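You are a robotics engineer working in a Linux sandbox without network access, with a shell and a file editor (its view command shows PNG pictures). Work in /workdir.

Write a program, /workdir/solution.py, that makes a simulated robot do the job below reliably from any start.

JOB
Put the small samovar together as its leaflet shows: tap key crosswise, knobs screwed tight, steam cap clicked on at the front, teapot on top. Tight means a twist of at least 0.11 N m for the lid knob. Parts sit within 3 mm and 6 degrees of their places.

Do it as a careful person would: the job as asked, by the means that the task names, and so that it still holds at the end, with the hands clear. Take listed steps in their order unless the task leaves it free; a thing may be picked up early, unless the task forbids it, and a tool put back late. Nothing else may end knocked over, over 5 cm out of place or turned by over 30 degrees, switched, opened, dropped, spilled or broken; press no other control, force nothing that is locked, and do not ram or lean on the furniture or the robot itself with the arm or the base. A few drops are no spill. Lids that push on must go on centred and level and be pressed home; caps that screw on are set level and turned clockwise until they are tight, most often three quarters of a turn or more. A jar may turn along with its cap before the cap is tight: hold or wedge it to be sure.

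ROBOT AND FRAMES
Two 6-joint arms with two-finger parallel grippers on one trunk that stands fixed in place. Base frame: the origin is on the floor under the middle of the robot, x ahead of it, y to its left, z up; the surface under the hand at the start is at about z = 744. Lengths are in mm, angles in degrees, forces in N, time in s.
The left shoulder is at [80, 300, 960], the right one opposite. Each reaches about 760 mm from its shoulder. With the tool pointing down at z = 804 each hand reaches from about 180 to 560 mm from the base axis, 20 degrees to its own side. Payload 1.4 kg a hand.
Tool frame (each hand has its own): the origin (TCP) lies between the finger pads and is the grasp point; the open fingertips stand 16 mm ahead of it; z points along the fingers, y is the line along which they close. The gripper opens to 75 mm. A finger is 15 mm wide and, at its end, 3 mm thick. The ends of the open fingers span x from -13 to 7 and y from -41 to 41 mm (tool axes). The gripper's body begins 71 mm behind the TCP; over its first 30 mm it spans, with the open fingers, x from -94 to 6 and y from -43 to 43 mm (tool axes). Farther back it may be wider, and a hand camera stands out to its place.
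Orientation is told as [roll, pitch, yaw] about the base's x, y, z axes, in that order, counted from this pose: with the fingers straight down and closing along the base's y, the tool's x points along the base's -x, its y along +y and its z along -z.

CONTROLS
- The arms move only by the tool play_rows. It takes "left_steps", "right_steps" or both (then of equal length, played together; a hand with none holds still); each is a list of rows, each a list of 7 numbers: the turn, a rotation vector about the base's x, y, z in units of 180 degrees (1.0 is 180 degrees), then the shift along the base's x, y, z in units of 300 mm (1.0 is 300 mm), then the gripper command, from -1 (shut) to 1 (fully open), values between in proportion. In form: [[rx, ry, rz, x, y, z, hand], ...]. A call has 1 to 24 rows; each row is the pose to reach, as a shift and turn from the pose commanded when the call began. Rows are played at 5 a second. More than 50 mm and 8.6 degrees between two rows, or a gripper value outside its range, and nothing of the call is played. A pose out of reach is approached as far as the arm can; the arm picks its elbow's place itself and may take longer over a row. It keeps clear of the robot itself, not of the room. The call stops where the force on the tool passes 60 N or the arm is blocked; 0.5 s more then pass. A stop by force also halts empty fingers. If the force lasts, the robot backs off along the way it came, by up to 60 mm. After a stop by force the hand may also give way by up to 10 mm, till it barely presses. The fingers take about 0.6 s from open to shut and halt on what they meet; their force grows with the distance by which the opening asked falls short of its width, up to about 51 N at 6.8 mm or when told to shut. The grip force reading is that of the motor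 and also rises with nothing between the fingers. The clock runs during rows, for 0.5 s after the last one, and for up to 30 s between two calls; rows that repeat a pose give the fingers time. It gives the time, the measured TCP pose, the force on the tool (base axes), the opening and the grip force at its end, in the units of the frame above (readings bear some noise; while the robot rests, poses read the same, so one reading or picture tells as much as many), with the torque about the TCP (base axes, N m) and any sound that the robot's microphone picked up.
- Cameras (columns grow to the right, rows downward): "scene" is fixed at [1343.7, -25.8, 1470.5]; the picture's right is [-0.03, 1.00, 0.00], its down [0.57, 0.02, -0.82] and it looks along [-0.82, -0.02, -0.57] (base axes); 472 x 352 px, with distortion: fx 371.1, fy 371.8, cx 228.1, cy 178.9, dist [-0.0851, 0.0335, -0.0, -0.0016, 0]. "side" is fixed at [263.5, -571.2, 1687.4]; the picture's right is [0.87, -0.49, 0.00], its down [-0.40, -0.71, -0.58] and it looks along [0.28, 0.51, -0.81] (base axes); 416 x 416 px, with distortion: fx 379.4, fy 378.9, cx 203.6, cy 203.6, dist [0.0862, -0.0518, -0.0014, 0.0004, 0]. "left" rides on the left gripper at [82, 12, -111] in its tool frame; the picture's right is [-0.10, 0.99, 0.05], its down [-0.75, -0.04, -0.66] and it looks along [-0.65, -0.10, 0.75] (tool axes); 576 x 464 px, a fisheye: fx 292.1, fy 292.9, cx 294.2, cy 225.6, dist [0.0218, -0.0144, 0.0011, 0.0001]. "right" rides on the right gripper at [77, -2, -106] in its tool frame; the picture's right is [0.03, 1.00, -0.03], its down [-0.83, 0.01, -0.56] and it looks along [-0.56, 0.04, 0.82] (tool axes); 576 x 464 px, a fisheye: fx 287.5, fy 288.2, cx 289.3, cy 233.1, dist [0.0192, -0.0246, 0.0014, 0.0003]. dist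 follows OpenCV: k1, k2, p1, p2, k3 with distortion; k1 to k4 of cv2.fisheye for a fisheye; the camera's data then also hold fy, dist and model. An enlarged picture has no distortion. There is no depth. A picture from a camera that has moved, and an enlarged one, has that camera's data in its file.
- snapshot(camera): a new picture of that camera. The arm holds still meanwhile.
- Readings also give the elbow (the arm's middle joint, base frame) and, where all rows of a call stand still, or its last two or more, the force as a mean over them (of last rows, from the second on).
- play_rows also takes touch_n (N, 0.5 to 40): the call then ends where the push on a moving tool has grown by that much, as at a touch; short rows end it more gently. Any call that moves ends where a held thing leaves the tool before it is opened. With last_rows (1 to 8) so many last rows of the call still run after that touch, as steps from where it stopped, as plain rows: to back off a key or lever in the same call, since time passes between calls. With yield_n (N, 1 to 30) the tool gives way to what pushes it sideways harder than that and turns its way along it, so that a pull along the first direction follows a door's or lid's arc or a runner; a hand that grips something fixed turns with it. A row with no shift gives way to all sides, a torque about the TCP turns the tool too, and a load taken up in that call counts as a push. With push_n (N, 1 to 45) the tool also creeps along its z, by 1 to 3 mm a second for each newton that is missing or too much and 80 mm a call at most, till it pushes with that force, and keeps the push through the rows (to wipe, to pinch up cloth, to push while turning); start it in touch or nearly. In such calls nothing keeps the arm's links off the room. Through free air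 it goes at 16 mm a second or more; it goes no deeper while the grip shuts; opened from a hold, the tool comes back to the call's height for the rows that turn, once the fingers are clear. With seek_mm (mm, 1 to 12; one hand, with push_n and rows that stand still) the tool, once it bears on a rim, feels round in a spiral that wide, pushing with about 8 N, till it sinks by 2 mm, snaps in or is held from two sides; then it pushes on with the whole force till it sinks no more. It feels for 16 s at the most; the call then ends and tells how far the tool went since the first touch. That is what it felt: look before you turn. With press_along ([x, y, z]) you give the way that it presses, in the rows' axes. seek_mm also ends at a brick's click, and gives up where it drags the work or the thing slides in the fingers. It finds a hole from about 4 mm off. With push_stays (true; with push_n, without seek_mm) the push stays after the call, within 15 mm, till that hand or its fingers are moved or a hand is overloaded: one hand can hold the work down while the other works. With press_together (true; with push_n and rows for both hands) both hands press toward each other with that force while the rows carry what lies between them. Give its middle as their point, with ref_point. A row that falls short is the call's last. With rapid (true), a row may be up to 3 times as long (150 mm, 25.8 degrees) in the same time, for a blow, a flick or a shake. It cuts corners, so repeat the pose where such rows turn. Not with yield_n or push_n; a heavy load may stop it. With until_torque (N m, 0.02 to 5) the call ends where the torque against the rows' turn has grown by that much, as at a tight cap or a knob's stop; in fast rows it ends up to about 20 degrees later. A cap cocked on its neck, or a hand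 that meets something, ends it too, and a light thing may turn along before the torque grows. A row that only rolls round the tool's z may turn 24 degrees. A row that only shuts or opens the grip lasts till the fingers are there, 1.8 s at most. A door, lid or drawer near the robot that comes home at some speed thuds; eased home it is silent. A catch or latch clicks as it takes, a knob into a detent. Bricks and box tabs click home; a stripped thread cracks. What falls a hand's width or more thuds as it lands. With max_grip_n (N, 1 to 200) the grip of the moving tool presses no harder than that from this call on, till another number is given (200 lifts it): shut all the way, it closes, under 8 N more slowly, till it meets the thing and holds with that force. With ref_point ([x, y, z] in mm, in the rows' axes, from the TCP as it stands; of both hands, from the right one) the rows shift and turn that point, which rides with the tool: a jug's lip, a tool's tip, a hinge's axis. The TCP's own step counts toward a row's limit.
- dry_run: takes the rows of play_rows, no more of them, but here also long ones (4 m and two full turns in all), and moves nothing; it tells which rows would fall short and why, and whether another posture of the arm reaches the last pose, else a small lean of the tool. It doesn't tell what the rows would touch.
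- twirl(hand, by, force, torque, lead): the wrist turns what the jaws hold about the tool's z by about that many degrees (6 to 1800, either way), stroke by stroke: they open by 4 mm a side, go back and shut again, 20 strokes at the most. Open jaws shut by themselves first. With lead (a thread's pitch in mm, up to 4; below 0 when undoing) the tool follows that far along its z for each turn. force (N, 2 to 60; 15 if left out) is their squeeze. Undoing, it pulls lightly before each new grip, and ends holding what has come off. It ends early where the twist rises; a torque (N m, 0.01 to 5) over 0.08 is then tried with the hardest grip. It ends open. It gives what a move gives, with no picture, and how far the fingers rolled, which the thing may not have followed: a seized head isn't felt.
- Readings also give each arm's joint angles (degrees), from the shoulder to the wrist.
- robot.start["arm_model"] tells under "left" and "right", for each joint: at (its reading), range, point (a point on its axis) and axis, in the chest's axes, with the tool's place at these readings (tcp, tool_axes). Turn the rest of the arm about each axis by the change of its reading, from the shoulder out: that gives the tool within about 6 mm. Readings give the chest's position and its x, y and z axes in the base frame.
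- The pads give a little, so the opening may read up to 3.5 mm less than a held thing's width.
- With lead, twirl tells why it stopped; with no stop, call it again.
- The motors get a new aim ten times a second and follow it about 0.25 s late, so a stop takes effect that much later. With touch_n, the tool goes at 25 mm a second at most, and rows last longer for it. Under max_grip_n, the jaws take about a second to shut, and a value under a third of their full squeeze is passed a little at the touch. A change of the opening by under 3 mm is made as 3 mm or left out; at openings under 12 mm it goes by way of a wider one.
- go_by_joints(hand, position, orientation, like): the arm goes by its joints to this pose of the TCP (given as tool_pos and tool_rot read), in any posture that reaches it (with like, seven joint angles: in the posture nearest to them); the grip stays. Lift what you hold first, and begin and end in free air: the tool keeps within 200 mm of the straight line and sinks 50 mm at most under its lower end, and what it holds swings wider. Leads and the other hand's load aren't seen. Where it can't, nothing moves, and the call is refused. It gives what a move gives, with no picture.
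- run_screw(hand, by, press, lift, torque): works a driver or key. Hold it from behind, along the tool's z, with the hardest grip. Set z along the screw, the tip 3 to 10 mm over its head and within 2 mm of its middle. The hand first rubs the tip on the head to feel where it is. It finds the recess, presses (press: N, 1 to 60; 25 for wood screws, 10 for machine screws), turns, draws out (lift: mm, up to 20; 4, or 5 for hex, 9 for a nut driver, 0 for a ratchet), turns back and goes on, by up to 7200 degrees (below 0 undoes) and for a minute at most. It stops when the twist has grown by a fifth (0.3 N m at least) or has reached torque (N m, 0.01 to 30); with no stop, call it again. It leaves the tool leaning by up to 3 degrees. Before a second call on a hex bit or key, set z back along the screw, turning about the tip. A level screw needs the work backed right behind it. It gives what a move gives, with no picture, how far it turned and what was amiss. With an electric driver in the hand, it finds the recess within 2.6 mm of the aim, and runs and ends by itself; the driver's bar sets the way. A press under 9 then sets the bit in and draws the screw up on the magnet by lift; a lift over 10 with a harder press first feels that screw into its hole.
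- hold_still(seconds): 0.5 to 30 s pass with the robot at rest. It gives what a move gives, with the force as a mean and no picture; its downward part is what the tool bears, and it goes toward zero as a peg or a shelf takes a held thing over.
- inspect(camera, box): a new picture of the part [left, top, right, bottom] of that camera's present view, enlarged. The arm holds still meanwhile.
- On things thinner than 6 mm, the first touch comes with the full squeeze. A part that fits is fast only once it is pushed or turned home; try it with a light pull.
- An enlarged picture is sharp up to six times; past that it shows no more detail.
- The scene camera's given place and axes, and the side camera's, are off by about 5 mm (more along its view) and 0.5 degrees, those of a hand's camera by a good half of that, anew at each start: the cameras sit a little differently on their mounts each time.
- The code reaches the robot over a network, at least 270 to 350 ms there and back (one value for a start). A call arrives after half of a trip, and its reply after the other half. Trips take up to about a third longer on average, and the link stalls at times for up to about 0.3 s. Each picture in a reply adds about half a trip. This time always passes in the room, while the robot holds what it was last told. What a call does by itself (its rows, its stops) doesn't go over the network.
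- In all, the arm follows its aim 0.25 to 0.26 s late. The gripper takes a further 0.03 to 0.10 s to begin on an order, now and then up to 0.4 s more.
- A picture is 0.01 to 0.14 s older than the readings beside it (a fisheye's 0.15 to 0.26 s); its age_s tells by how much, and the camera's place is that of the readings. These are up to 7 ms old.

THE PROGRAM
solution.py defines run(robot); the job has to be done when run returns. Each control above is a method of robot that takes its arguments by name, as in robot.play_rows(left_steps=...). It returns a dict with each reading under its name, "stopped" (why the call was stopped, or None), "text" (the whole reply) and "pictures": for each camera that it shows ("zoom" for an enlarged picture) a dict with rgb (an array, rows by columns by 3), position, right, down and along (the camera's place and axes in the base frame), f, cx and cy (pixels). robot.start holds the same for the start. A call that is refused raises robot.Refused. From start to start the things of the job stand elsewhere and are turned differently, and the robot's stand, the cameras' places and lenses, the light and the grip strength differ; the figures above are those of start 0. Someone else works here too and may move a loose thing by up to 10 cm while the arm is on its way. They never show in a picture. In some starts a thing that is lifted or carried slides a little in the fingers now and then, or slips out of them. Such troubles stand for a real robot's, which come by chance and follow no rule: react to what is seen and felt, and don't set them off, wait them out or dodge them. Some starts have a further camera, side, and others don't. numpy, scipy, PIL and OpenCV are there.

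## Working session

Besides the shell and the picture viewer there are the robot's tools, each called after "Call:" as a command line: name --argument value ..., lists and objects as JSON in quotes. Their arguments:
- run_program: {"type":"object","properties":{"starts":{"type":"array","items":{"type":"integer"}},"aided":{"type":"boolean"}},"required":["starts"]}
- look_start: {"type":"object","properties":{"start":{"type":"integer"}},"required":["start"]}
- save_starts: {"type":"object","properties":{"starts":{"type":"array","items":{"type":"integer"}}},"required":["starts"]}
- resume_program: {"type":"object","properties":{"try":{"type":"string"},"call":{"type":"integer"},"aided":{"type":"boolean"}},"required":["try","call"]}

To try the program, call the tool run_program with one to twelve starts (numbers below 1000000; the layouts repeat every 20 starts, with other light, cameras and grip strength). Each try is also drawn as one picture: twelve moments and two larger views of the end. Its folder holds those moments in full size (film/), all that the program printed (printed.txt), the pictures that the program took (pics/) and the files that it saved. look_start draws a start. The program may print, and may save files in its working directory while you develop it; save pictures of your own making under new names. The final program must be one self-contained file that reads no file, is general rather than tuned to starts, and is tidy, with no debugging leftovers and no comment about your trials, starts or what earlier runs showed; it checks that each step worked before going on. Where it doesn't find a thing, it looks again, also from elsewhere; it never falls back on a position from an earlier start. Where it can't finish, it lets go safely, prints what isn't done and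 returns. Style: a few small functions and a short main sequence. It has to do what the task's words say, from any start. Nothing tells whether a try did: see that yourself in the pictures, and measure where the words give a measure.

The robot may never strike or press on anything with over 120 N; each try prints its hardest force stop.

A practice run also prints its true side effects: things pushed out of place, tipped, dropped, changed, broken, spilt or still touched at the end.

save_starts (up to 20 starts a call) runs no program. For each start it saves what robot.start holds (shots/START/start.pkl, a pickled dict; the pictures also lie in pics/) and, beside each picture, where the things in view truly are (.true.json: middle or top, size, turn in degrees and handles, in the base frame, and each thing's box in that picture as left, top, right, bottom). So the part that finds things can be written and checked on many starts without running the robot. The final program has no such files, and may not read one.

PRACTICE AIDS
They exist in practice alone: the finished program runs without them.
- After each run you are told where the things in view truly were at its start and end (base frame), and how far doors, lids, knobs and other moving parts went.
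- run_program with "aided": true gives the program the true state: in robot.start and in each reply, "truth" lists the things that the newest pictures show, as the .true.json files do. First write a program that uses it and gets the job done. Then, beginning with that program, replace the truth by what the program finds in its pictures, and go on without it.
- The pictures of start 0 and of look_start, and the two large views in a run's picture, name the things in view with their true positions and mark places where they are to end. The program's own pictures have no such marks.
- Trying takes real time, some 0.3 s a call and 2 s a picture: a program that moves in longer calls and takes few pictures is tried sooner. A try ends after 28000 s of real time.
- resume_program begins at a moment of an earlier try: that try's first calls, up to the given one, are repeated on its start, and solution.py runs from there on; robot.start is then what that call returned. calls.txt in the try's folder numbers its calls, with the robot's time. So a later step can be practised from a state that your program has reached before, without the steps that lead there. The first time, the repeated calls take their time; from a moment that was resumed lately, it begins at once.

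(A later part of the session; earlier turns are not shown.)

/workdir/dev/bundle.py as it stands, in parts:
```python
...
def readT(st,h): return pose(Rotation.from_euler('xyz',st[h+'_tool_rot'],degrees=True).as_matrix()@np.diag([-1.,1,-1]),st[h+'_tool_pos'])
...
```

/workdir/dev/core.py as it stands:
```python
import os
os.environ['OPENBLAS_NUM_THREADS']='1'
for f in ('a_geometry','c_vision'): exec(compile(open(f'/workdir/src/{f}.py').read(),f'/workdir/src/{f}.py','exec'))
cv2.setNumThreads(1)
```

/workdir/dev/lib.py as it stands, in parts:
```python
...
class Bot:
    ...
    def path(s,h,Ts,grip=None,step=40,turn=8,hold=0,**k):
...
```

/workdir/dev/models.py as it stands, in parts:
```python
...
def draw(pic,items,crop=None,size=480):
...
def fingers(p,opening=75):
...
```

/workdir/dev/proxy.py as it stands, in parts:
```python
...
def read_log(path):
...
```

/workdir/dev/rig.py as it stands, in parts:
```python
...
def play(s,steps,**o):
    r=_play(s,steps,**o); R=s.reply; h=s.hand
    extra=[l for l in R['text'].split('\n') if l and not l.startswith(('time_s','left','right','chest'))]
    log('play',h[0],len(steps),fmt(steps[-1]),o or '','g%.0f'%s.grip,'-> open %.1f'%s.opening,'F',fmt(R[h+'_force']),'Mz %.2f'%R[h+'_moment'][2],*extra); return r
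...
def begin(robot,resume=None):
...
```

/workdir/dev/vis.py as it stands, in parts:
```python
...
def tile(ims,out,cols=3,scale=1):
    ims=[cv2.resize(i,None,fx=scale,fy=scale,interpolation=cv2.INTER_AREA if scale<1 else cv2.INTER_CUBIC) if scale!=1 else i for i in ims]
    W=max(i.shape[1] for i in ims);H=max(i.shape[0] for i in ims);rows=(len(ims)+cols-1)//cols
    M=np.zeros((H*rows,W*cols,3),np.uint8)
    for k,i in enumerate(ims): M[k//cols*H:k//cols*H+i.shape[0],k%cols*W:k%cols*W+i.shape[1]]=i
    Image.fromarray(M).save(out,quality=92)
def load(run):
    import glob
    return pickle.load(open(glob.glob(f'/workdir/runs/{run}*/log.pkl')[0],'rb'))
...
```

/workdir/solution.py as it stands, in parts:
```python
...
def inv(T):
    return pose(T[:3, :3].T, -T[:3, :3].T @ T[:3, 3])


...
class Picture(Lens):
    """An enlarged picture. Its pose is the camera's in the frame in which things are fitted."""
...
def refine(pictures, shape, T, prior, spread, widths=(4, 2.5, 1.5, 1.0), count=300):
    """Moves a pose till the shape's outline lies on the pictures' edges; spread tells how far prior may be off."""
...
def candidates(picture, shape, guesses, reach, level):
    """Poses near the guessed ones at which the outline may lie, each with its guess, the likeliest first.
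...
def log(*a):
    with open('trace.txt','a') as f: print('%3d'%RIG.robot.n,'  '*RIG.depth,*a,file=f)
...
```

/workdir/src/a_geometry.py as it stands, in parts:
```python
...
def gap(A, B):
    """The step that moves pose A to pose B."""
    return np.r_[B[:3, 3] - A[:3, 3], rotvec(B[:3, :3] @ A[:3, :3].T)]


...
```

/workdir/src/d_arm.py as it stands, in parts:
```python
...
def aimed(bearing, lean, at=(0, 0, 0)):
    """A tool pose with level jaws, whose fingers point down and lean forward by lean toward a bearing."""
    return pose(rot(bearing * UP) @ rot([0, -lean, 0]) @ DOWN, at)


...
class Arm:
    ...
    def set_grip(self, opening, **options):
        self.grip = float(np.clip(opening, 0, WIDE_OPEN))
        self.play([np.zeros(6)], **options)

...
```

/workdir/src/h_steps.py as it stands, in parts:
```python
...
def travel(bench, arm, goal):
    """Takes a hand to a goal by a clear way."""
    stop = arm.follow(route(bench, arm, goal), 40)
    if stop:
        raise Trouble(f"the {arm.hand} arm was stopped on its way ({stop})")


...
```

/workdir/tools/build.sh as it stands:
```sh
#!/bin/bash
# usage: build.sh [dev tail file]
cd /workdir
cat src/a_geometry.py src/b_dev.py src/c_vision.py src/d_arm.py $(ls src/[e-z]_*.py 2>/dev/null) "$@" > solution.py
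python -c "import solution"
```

```bash
cd /workdir && cat runs/011_start7/printed.txt | head; cut -c1-170 runs/011_start7/trace.txt
```

```text
  5  play l 23 [-17.4 515.1 27.3 14.5 -22.0 64.1]  g75 -> open 74.9 F [-4.4 -7.0 -5.3] Mz -0.09
  6  play r 14 [-164.6 -330.9 177.4 -14.3 -23.3 -64.4]  g75 -> open 74.9 F [2.9 -5.4 3.6] Mz 0.04
 10  samovar err[10.3 -4.0 2.0] yaw0 tilt0/0 level 740.2
 12  lid board 
 14  teapot board 
 15  find lid 0.63 err[8.7 -2.9 -2.9] yaw-2 tilt1/0
 16  find teapot 0.46 err[11.3 -5.1 -2.4] yaw0 tilt1/0
 16  find crown 0.55 err[10.7 -5.5 -2.9] yaw0 tilt1/0
 17  find tap key 0.41 err[8.8 -4.0 -2.9] yaw-1 tilt0/0
 17  find teapot lid 0.62 err[11.7 -5.9 -2.8] yaw0 tilt0/0
 17  find lid knob 1 0.47 err[8.0 -4.2 -3.2] yaw0 tilt0/0
 17  find lid knob 2 0.47 err[3.0 7.5 -3.6] yaw0 tilt90/90
 17  find steam cap 0.55 err[9.9 -4.7 -3.5] yaw0 tilt0/0
 17  === checkpoint survey
 17  plan tap key left lean 25.0 w 6.0 cost 0.4 
 18  play l 17 [65.0 -624.0 -30.7 4.2 -9.9 -83.2]  g75 -> open 74.9 F [-0.7 2.5 -1.6] Mz -0.07
 19  see l samovar 0.42/441 off [3.6 -12.8 -2.1] slack [-0.4 -0.9 0.6] err[10.3 -4.0 2.0] yaw2 tilt0/0
 20  play l 8 [59.2 76.4 1.9 -1.5 0.6 -46.0]  g75 -> open 74.9 F [-4.3 0.9 -5.0] Mz 0.12
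 21  see l samovar 0.41/418 off [3.4 -9.1 0.7] slack [-1.1 0.0 2.0] err[10.3 -4.0 2.0] yaw1 tilt0/0
 22  play l 1 [0.0 0.0 0.0 0.0 0.0 0.0]  g20 -> open 20.2 F [-0.4 0.0 -0.6] Mz 0.00
 23  play l 14 [-40.1 91.0 -164.5 5.4 11.2 89.2]  g20 -> open 20.2 F [4.1 -4.6 1.1] Mz -0.09
 24  see l tap key 0.54/518 off [5.7 -10.0 2.4] slack [-1.2 0.1 1.8] err[8.8 -4.0 -2.9] yaw1 tilt0/0
 24  plan tap key left lean 25.0 w 6.0 cost 0.4 
 25  play l 1 [0.0 0.0 0.0 0.0 0.0 0.0]  g20 -> open 20.2 F [0.2 -0.4 -0.6] Mz -0.02
 26  play l 3 [4.8 3.8 -48.9 0.7 0.2 1.6]  g20 -> open 20.2 F [0.8 -0.4 1.9] Mz -0.04
 27  see l tap key 0.53/527 off [7.9 -8.2 -0.2] slack [-1.1 0.7 2.3] err[8.8 -4.0 -2.9] yaw0 tilt0/0
 28  play l 1 [-2.0 -1.5 1.2 0.6 -0.5 0.4]  g20 -> open 20.2 F [2.5 0.8 0.0] Mz -0.03
 29  play l 1 [-1.0 -0.6 1.4 0.0 0.1 -0.0]  g20 -> open 20.2 F [3.7 -1.7 -0.9] Mz 0.04
 30  play l 1 [-0.4 -0.8 2.0 0.0 -0.1 -0.1]  g20 -> open 20.2 F [0.9 -0.5 -3.0] Mz -0.01
 31  play l 1 [2.3 -0.1 1.6 -0.1 -0.4 -0.1]  g20 -> open 20.2 F [-0.9 0.3 -1.3] Mz 0.01
 32  see l tap key 0.57/534 off [8.0 -7.9 0.2] slack [-1.2 0.6 2.1] err[8.8 -4.0 -2.9] yaw0 tilt0/0
 33  play l 1 [3.8 2.6 -22.5 -0.0 0.1 -0.3] {'touch_n': 15} g20 -> open 20.2 F [-0.2 -1.1 0.6] Mz 0.02
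 34  play l 1 [-2.2 0.8 -4.4 0.2 0.7 0.1]  g20 -> open 20.2 F [0.3 0.0 2.6] Mz -0.09
 35  play l 1 [0.1 0.3 1.0 -0.1 -0.1 0.2]  g20 -> open 20.2 F [1.0 -0.6 0.9] Mz -0.01
 36  play l 1 [0.0 0.0 0.0 0.0 0.0 0.0] {'max_grip_n': 30.0} g0 -> open 5.4 F [-0.4 -0.9 0.2] Mz 0.03
 37  play l 2 [0.0 0.0 30.0 0.0 0.0 0.0]  g0 -> open 5.4 F [2.0 -0.7 -2.9] Mz -0.02
 38  held tap key 0.43/445 hold [4.0 3.3 19.2] axis [-43.5 -0.7 -90.1] to goal [-225.5 66.4 -28.9 0.6 1.7 -76.0]
 39  play l 19 [-21.7 -224.9 78.4 -2.7 1.3 -103.8]  g0 -> open 5.4 F [-2.5 4.4 -1.6] Mz -0.06
 40  held tap key 0.43/456 hold [4.6 3.1 18.4] axis [-44.3 -0.6 -89.7] to goal [-0.8 1.6 52.9 0.3 0.6 -0.8]
 42  see l samovar 0.39/846 off [6.1 -7.9 -3.5] slack [-1.0 0.2 1.8] err[10.3 -4.0 2.0] yaw0 tilt0/0
 43  play l 1 [-0.0 -0.5 -17.2 -1.0 -0.4 0.1]  g0 -> open 5.4 F [1.1 -0.2 1.4] Mz 0.01
 44  play l 1 [-0.8 -0.4 -1.6 -0.2 -0.0 0.0]  g0 -> open 5.4 F [1.7 -1.2 0.4] Mz -0.01
 45  play l 1 [0.2 0.5 -0.8 -0.1 0.1 0.1]  g0 -> open 5.4 F [0.9 0.1 0.2] Mz -0.02
 46  play l 1 [0.6 -0.5 1.1 -0.0 -0.2 -0.3]  g0 -> open 5.4 F [4.3 -4.8 0.0] Mz -0.02
 47  held tap key 0.43/448 hold [4.4 3.1 18.7] axis [-44.6 -0.8 -89.5] to goal [1.0 -0.7 30.3 -0.3 0.0 -0.2]
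 49  see l samovar 0.38/835 off [6.0 -8.4 -3.4] slack [-1.0 0.0 1.7] err[10.3 -4.0 2.0] yaw1 tilt0/0
 50  play l 1 [0.5 1.1 -6.4 -0.0 0.1 0.3]  g0 -> open 5.4 F [-4.4 5.1 -0.8] Mz -0.09
 51  play l 1 [0.6 1.1 -2.1 -0.0 0.2 0.3]  g0 -> open 5.4 F [0.3 -0.9 1.2] Mz -0.01
 52  held tap key 0.39/448 hold [4.3 3.1 19.0] axis [-44.6 -0.7 -89.5] to goal [0.4 0.3 23.5 -0.4 0.2 0.0]
 54  see l samovar 0.37/807 off [4.5 -9.5 -3.4] slack [-0.9 -0.0 1.7] err[10.3 -4.0 2.0] yaw1 tilt0/0
 55  play l 1 [1.0 0.8 0.5 0.2 -0.1 0.2]  g0 -> open 5.4 F [0.4 1.0 -0.3] Mz 0.01
 56  play l 1 [0.9 -0.4 0.5 0.0 -0.1 0.0]  g0 -> open 5.4 F [-1.9 1.7 -1.6] Mz 0.00
 57  held tap key 0.40/447 hold [4.3 3.1 19.1] axis [-44.8 -0.8 -89.4] to goal [0.3 -0.0 23.5 -0.1 0.2 0.0]
 59  see l samovar 0.38/815 off [4.4 -9.8 -3.5] slack [-0.9 -0.1 1.7] err[10.3 -4.0 2.0] yaw1 tilt0/0
 60  play l 1 [-0.0 0.6 -27.5 -0.1 -0.1 -0.0] {'touch_n': 8} g0 -> open 5.4 F [-0.2 -0.3 3.3] Mz 0.02
 61  held tap key 0.37/374 hold [4.6 3.1 18.6] axis [-42.1 -0.5 -90.7] to goal [0.3 -0.3 0.5 -1.8 0.0 0.2]
 62  see l samovar 0.41/422 off [4.2 -9.3 -3.0] slack [-0.9 -0.1 1.7] err[10.3 -4.0 2.0] yaw1 tilt0/0
 63  play l 1 [0.0 0.0 0.0 0.0 0.0 0.0]  g20 -> open 20.2 F [-0.4 0.3 0.6] Mz 0.04
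 64  play l 1 [-1.4 6.8 29.2 -0.0 0.0 0.0]  g20 -> open 20.2 F [-5.6 6.6 -2.2] Mz -0.08
 64  === checkpoint tap key
 64  plan lid left lean 25.0 w 49.0 cost 2.0 
 65  play l 1 [0.0 0.0 0.0 0.0 0.0 0.0]  g63 -> open 62.6 F [-1.0 -1.1 1.1] Mz 0.00
 66  play l 15 [173.1 288.9 -27.0 2.2 -0.2 90.8]  g63 -> open 62.6 F [-4.0 -0.5 0.4] Mz 0.00
 67  see l lid 0.52/448 off [10.7 -8.0 -0.6] slack [-1.0 -0.1 1.6] err[8.7 -2.9 -2.9] yaw1 tilt0/0
 67  plan lid left lean 25.0 w 49.0 cost 2.0 
 68  play l 1 [0.0 0.0 0.0 0.0 0.0 0.0]  g63 -> open 62.6 F [-1.2 1.1 -0.4] Mz -0.04
 69  play l 3 [-4.0 0.8 -53.1 -0.3 1.0 2.9]  g63 -> open 62.6 F [1.2 -1.7 1.4] Mz -0.03
 70  see l lid 0.58/436 off [11.3 -6.9 -0.5] slack [-1.0 0.1 1.5] err[8.7 -2.9 -2.9] yaw1 tilt0/0
 71  play l 1 [-4.1 -3.0 -1.4 -0.0 0.4 -0.3]  g63 -> open 62.6 F [0.6 -0.4 1.6] Mz -0.02
 72  play l 1 [-1.4 -1.2 1.1 0.0 0.0 -0.2]  g63 -> open 62.6 F [1.2 0.3 -0.4] Mz -0.05
 73  play l 1 [1.3 -0.4 3.0 -0.2 -0.4 -0.2]  g63 -> open 62.6 F [3.7 -0.3 -0.6] Mz -0.04
 74  play l 1 [2.5 0.0 2.3 -0.1 -0.3 -0.1]  g63 -> open 62.6 F [-0.5 -0.5 -1.6] Mz -0.01
 75  see l lid 0.58/433 off [11.1 -5.2 -1.1] slack [-1.0 0.2 1.5] err[8.7 -2.9 -2.9] yaw0 tilt0/0
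 76  play l 1 [2.0 -2.1 1.9 0.0 -0.4 -0.1]  g63 -> open 62.6 F [0.5 1.6 -5.1] Mz -0.03
 77  play l 1 [-0.4 -0.1 -0.5 0.1 0.2 -0.0]  g63 -> open 62.6 F [0.5 0.9 -0.9] Mz 0.03
 78  see l lid 0.58/433 off [11.2 -4.6 -1.0] slack [-1.0 0.2 1.5] err[8.7 -2.9 -2.9] yaw0 tilt0/0
 79  play l 1 [4.3 0.5 -21.4 0.2 0.1 0.1] {'touch_n': 15} g63 -> open 62.6 F [-1.1 0.5 2.4] Mz -0.02
 80  play l 1 [0.0 1.5 -3.5 0.1 0.1 0.2]  g63 -> open 62.6 F [-0.6 0.4 1.6] Mz -0.01
 81  play l 1 [-1.5 -0.2 -1.9 0.1 0.4 -0.0]  g63 -> open 62.6 F [-0.4 0.1 1.4] Mz 0.02
 82  play l 1 [0.0 0.0 0.0 0.0 0.0 0.0] {'max_grip_n': 30.0} g0 -> open 49.0 F [0.5 1.3 -0.3] Mz -0.05
 83  play l 2 [0.0 0.0 30.0 0.0 0.0 0.0]  g0 -> open 49.0 F [1.8 0.4 -4.1] Mz 0.03
 84  held lid 0.59/406 hold [2.4 3.2 16.9] axis [-42.3 0.0 -90.6] to goal [-264.8 125.0 -117.0 0.6 2.3 63.4]
 85  play l 11 [-69.6 -278.8 201.1 -2.3 -1.3 -63.3]  g0 -> open 49.0 F [-1.1 2.1 -4.1] Mz -0.01
 86  held lid 0.57/404 hold [2.4 3.2 16.8] axis [-42.3 -0.3 -90.6] to goal [0.7 6.9 88.5 -0.9 0.3 0.1]
 88  see l samovar 0.42/315 off [6.9 -8.1 -2.6] slack [-1.1 0.2 1.5] err[10.3 -4.0 2.0] yaw1 tilt0/0
 89  play l 1 [-2.8 2.2 -20.8 0.9 -0.2 -0.3]  g0 -> open 49.0 F [-1.6 1.1 -1.9] Mz -0.03
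 90  play l 1 [0.0 0.6 6.3 -0.5 -1.1 -0.1]  g0 -> open 49.0 F [3.3 -4.5 0.0] Mz 0.06
 91  play l 1 [-0.8 -0.7 -3.5 -0.0 0.5 0.1]  g0 -> open 49.0 F [2.3 -2.2 0.2] Mz -0.05
 92  play l 1 [1.2 0.2 0.6 -0.2 0.2 0.1]  g0 -> open 49.0 F [-0.9 1.6 -2.8] Mz 0.03
 93  held lid 0.57/406 hold [2.4 3.2 16.8] axis [-42.3 -0.2 -90.6] to goal [-0.3 -0.2 67.1 -0.1 -0.0 -0.1]
 95  see l samovar 0.38/294 off [5.9 -9.0 -3.1] slack [-0.9 0.1 1.5] err[10.3 -4.0 2.0] yaw1 tilt0/0
 96  play l 1 [1.1 0.7 -8.6 -0.1 -0.1 0.3]  g0 -> open 49.0 F [-6.5 6.5 -6.5] Mz 0.01
 97  play l 1 [0.8 1.7 2.6 -0.2 -0.1 0.1]  g0 -> open 49.0 F [-1.6 0.4 -3.3] Mz 0.00
 98  play l 1 [-0.7 0.0 -0.0 -0.0 -0.1 -0.2]  g0 -> open 49.0 F [2.9 -2.8 -0.7] Mz -0.02
 99  play l 1 [-0.5 -0.9 -0.9 0.3 -0.0 -0.2]  g0 -> open 49.0 F [-3.6 2.9 -3.5] Mz -0.04
100  held lid 0.57/406 hold [2.4 3.2 16.8] axis [-42.3 -0.2 -90.6] to goal [0.1 0.4 58.7 -0.4 -0.1 -0.2]
102  see l samovar 0.40/298 off [5.9 -9.1 -3.4] slack [-0.9 0.1 1.5] err[10.3 -4.0 2.0] yaw1 tilt0/0
103  play l 4 [-0.4 -0.2 -62.4 0.1 0.1 0.2] {'touch_n': 8} g0 -> open 49.0 F [-1.5 1.0 -3.0] Mz 0.02 stopped in row 1 (left hand): the force on the tool changed by as muc
104  held lid 0.55/400 hold [2.4 3.2 16.8] axis [-42.4 -0.2 -90.6] to goal [-4.5 -3.2 50.6 0.9 1.1 -0.3]
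105  see l samovar 0.38/298 off [6.0 -8.9 -3.3] slack [-0.9 0.0 1.5] err[10.3 -4.0 2.0] yaw1 tilt0/0
106  play l 1 [0.0 0.0 0.0 0.0 0.0 0.0]  g63 -> open 62.6 F [0.4 0.5 0.4] Mz 0.00
107  play l 1 [-4.3 4.8 29.3 -0.0 0.0 -0.0]  g63 -> open 62.6 F [7.0 -7.6 3.1] Mz 0.05
107  === checkpoint lid
```

```bash
cd /workdir && cat > /tmp/a.py <<'E'
import sys; sys.path.insert(0,'/workdir/dev'); sys.path.insert(0,'/workdir')
import solution as S, numpy as np, glob
from proxy import read_log
from models import draw
from vis import tile
from bundle import readT
np.set_printoptions(precision=1,suppress=True)
ims=[]
for f in ['/workdir/runs/011_start7/log.pks']+sorted(glob.glob('/workdir/runs/010_*/log.pks')):
    L=[e for e in read_log(f) if e['call']=='inspect' and e['cam'] in S.HANDS][:2]; o=f.split('/')[3]
    for e in L:
        p=S.Picture(e['pic']); T=readT(e['st'],e['cam']); sh=S.fingers(75)
        fit=S.refine([p],sh,T,T,[3,3,3,.2,.2,.2],(6,4,2.5,1.5,1,.7))
        st=S.candidates(p,sh,[T],8,False)
        f2=max((S.refine([p],sh,a,T,[3,3,3,.2,.2,.2],(4,2.5,1.5,1,.7)) for a,_ in st),key=lambda f:f.match)
        o+=f" | {(S.inv(T)@fit.pose)[:3,3]} {fit.match:.2f} {(S.inv(T)@f2.pose)[:3,3]} {f2.match:.2f}"
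        if '011' in f: ims+=[draw(p,[(sh,fit.pose)],size=480),draw(p,[(sh,f2.pose)],size=480)]
    print(o)
tile(ims[:2]+[S.cv2.imread(g)[...,::-1] for g in glob.glob('/workdir/runs/011_start7/fits/0[38][84]_held*')],'/tmp/o.jpg',4,.8)
E
python /tmp/a.py
```

```text
011_start7 | [1.3 0.1 0. ] 0.09 [ 5.2  3.2 -0.6] 0.36 | [-1.2  0.3 -0.8] 0.10 [1.2 3.  0.2] 0.36
010_start0 | [-0.   2.7 -2.5] 0.37 [-0.   2.7 -2.5] 0.39 | [1.5 0.  1.7] 0.44 [1.5 0.  1.7] 0.44
010_start1 | [ 0.1 -0.2  2.3] 0.14 [ 2.1 -0.4  2.5] 0.24 | [-0.1  1.1  1. ] 0.43 [-0.1  1.1  1. ] 0.43
010_start12 | [-0.8 -0.3 -0.6] 0.03 [-0.9  4.5 -1.1] 0.46 | [0.4 1.  2. ] 0.20 [1.5 1.4 0.2] 0.22
010_start14 | [ 1.8  1.7 -3.6] 0.43 [ 1.8  1.7 -3.6] 0.43 | [ 3.4  0.4 -1.4] 0.38 [ 3.4  0.4 -1.4] 0.38
010_start17 | [-0.5  1.9  4. ] 0.44 [-0.5  1.9  4. ] 0.44 | [ 0.9 -0.1 -0.5] 0.11 [ 2.8 -0.   1.2] 0.17
010_start18 | [-2.2 -0.6  0.9] 0.32 [-2.2 -0.6  0.9] 0.32 | [ 0.3  0.3 -0.1] 0.05 [0.8 3.5 0.7] 0.21
010_start2 | [-0.2  0.3 -0.1] 0.13 [ 5.2  1.7 -0.2] 0.40 | [1.3 0.4 0.5] 0.40 [1.3 0.4 0.5] 0.40
010_start3 | [ 0.8  1.6 -1.2] 0.38 [ 0.8  1.6 -1.2] 0.38 | [1.2 1.5 5.3] 0.40 [1.2 1.5 5.3] 0.39
010_start4 | [-0.4  1.7 -2.5] 0.45 [-0.4  1.7 -2.5] 0.45 | [ 2.1 -0.4 -0.3] 0.20 [ 3.9  0.3 -4. ] 0.34
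010_start6 | [-0.6  0.6  0.8] 0.10 [ 3.   4.4 -0.6] 0.39 | [ 0.1  0.8 -0.2] 0.19 [ 2.5  1.6 -4.3] 0.38
010_start8 | [2.7 1.8 0.6] 0.42 [2.7 1.8 0.6] 0.42 | [-0.1 -0.5  1.8] 0.18 [ 3.9 -2.5 -3.7] 0.39
010_start9 | [-0.1  0.5  1.4] 0.12 [ 6.2  2.6 -1.2] 0.38 | [1.7 1.5 1.1] 0.40 [1.7 1.5 1.1] 0.40
```

View /tmp/o.jpg

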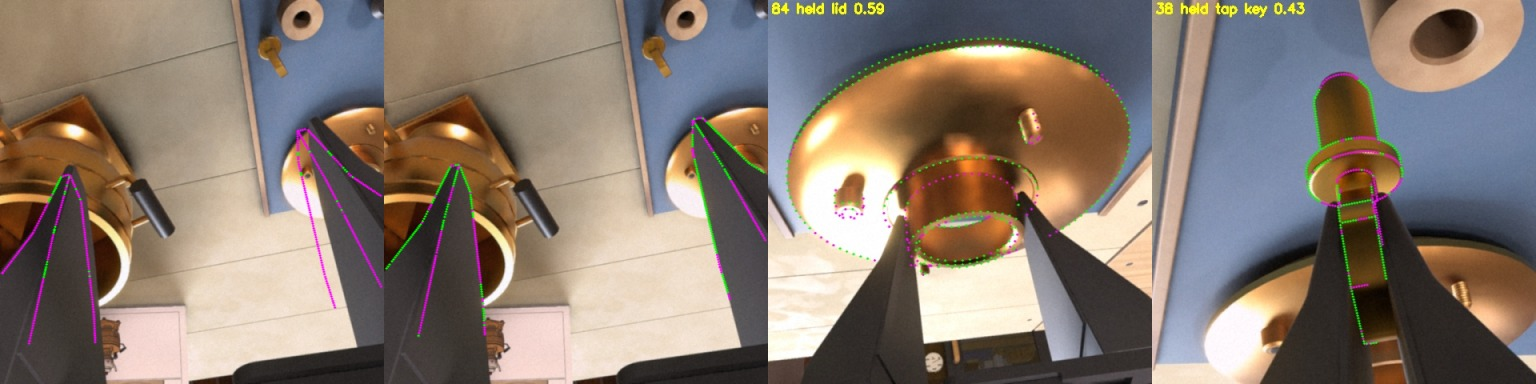

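```bash
cd /workdir && cat > dev/r2.py <<'E'
def run(robot):
    b,_=begin(robot,'/workdir/runs/011_start7/cp_064.pkl'); a=b.arms[0]; rng=np.random.default_rng(1); D=[]
    def go(tag,rows,**o):
        A=a.read; a.play(rows,**o); D.append((tag,np.array(rows),gap(A,a.read),a.read,a.reply['left_force'],a.reply['left_joint angles']))
    z6=lambda v:np.r_[v,0,0,0]
    for k,T in enumerate((aimed(-45,25,[400,0,1010]),aimed(-5,45,[480,150,900]))):
        travel(b,a,T)
        for n in (1,4):
            for i in range(14):
                v=rng.normal(size=3)*1.5; go(('rand',k,n),[z6(v*(j+1)/n) for j in range(n)])
        for n in (1,3):
            for rep in range(2):
                go(('up',k,n),[z6([0,0,24])])
                for i in range(6): go(('down',k,n),[z6([0,0,-4*(j+1)/n]) for j in range(n)])
        for i in range(10):
            v=rng.normal(size=3)*1.5; d=np.array([1,1,1.]); go(('dither',k,0),[z6(v+d*s) for s in(3,-2.5,2,-1.5,1,-.5,0)])
    # stiffness against the table
    travel(b,a,aimed(-20,20,[330,85,b.level+40])); a.set_grip(0)
    for i in range(16): go(('press',0,0),[z6([0,0,-1.5]),z6([0,0,-3])])
    pickle.dump(D,open('D.pkl','wb'))
E
tools/build.sh dev/rig.py dev/r2.py
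```

```text
(no output)
```

Call:
resume_program --try "011_start7" --call 64 --aided true

```text
start 7: the program ran to its end; ended at 319 s after 155 calls; force stops 0; side effects: sv urn is still touched; picture: runs/012_start7/film.png
truly, at the start (base frame, mm): small samovar middle [367.0, -39.0, 843.0], turned -79.0 degrees; tap key middle [324.0, 175.0, 781.0], turned 24.0 degrees; small samovar lid middle [478.0, 247.0, 768.0], turned -15.0 degrees; samovar crown middle [479.0, -227.0, 771.0], turned -111.0 degrees; spotted teapot middle [355.0, -268.0, 782.0], turned -103.0 degrees; spotted teapot lid middle [498.0, -299.0, 767.0], turned -90.0 degrees; lid knob middle [329.0, 312.0, 764.0], turned -44.0 degrees; lid knob middle [308.0, 262.0, 770.0], turned 151.0 degrees; steam cap middle [317.0, -190.0, 762.0], turned 83.0 degrees; teapot board middle [389.0, -263.0, 749.0], turned -89.0 degrees; orange t-shirt middle [453.0, -548.0, 775.0], its own corners (two of the hem, then the upper outer ends) [[460.0, -627.0, 745.0], [450.0, -556.0, 744.0], [551.0, -497.0, 744.0], [378.0, -605.0, 744.0]], the middle of its top edge [474.0, -464.0, 748.0], 21% lying open; samovar leaflet middle [728.0, -192.0, 876.0], turned -102.0 degrees; samovar lid board middle [393.0, 258.0, 758.0], turned -89.0 degrees
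truly, at the end (base frame, mm): small samovar middle [372.0, -56.0, 843.0], turned -83.0 degrees; tap key middle [303.0, -64.0, 838.0], turned -83.0 degrees; small samovar lid middle [478.0, 247.0, 768.0], turned -15.0 degrees; samovar crown middle [479.0, -227.0, 771.0], turned -111.0 degrees; spotted teapot middle [355.0, -268.0, 782.0], turned -103.0 degrees; spotted teapot lid middle [498.0, -299.0, 767.0], turned -90.0 degrees; lid knob middle [331.0, 314.0, 763.0], turned 45.0 degrees; lid knob middle [308.0, 262.0, 770.0], turned 151.0 degrees; steam cap middle [317.0, -190.0, 762.0], turned 83.0 degrees; samovar lid board middle [393.0, 258.0, 758.0], turned -89.0 degrees; teapot board middle [389.0, -263.0, 749.0], turned -89.0 degrees; orange t-shirt middle [453.0, -548.0, 775.0], its own corners (two of the hem, then the upper outer ends) [[460.0, -627.0, 745.0], [450.0, -556.0, 744.0], [551.0, -497.0, 744.0], [378.0, -605.0, 744.0]], the middle of its top edge [474.0, -464.0, 748.0], 21% lying open; samovar leaflet middle [728.0, -192.0, 876.0], turned -102.0 degrees
```

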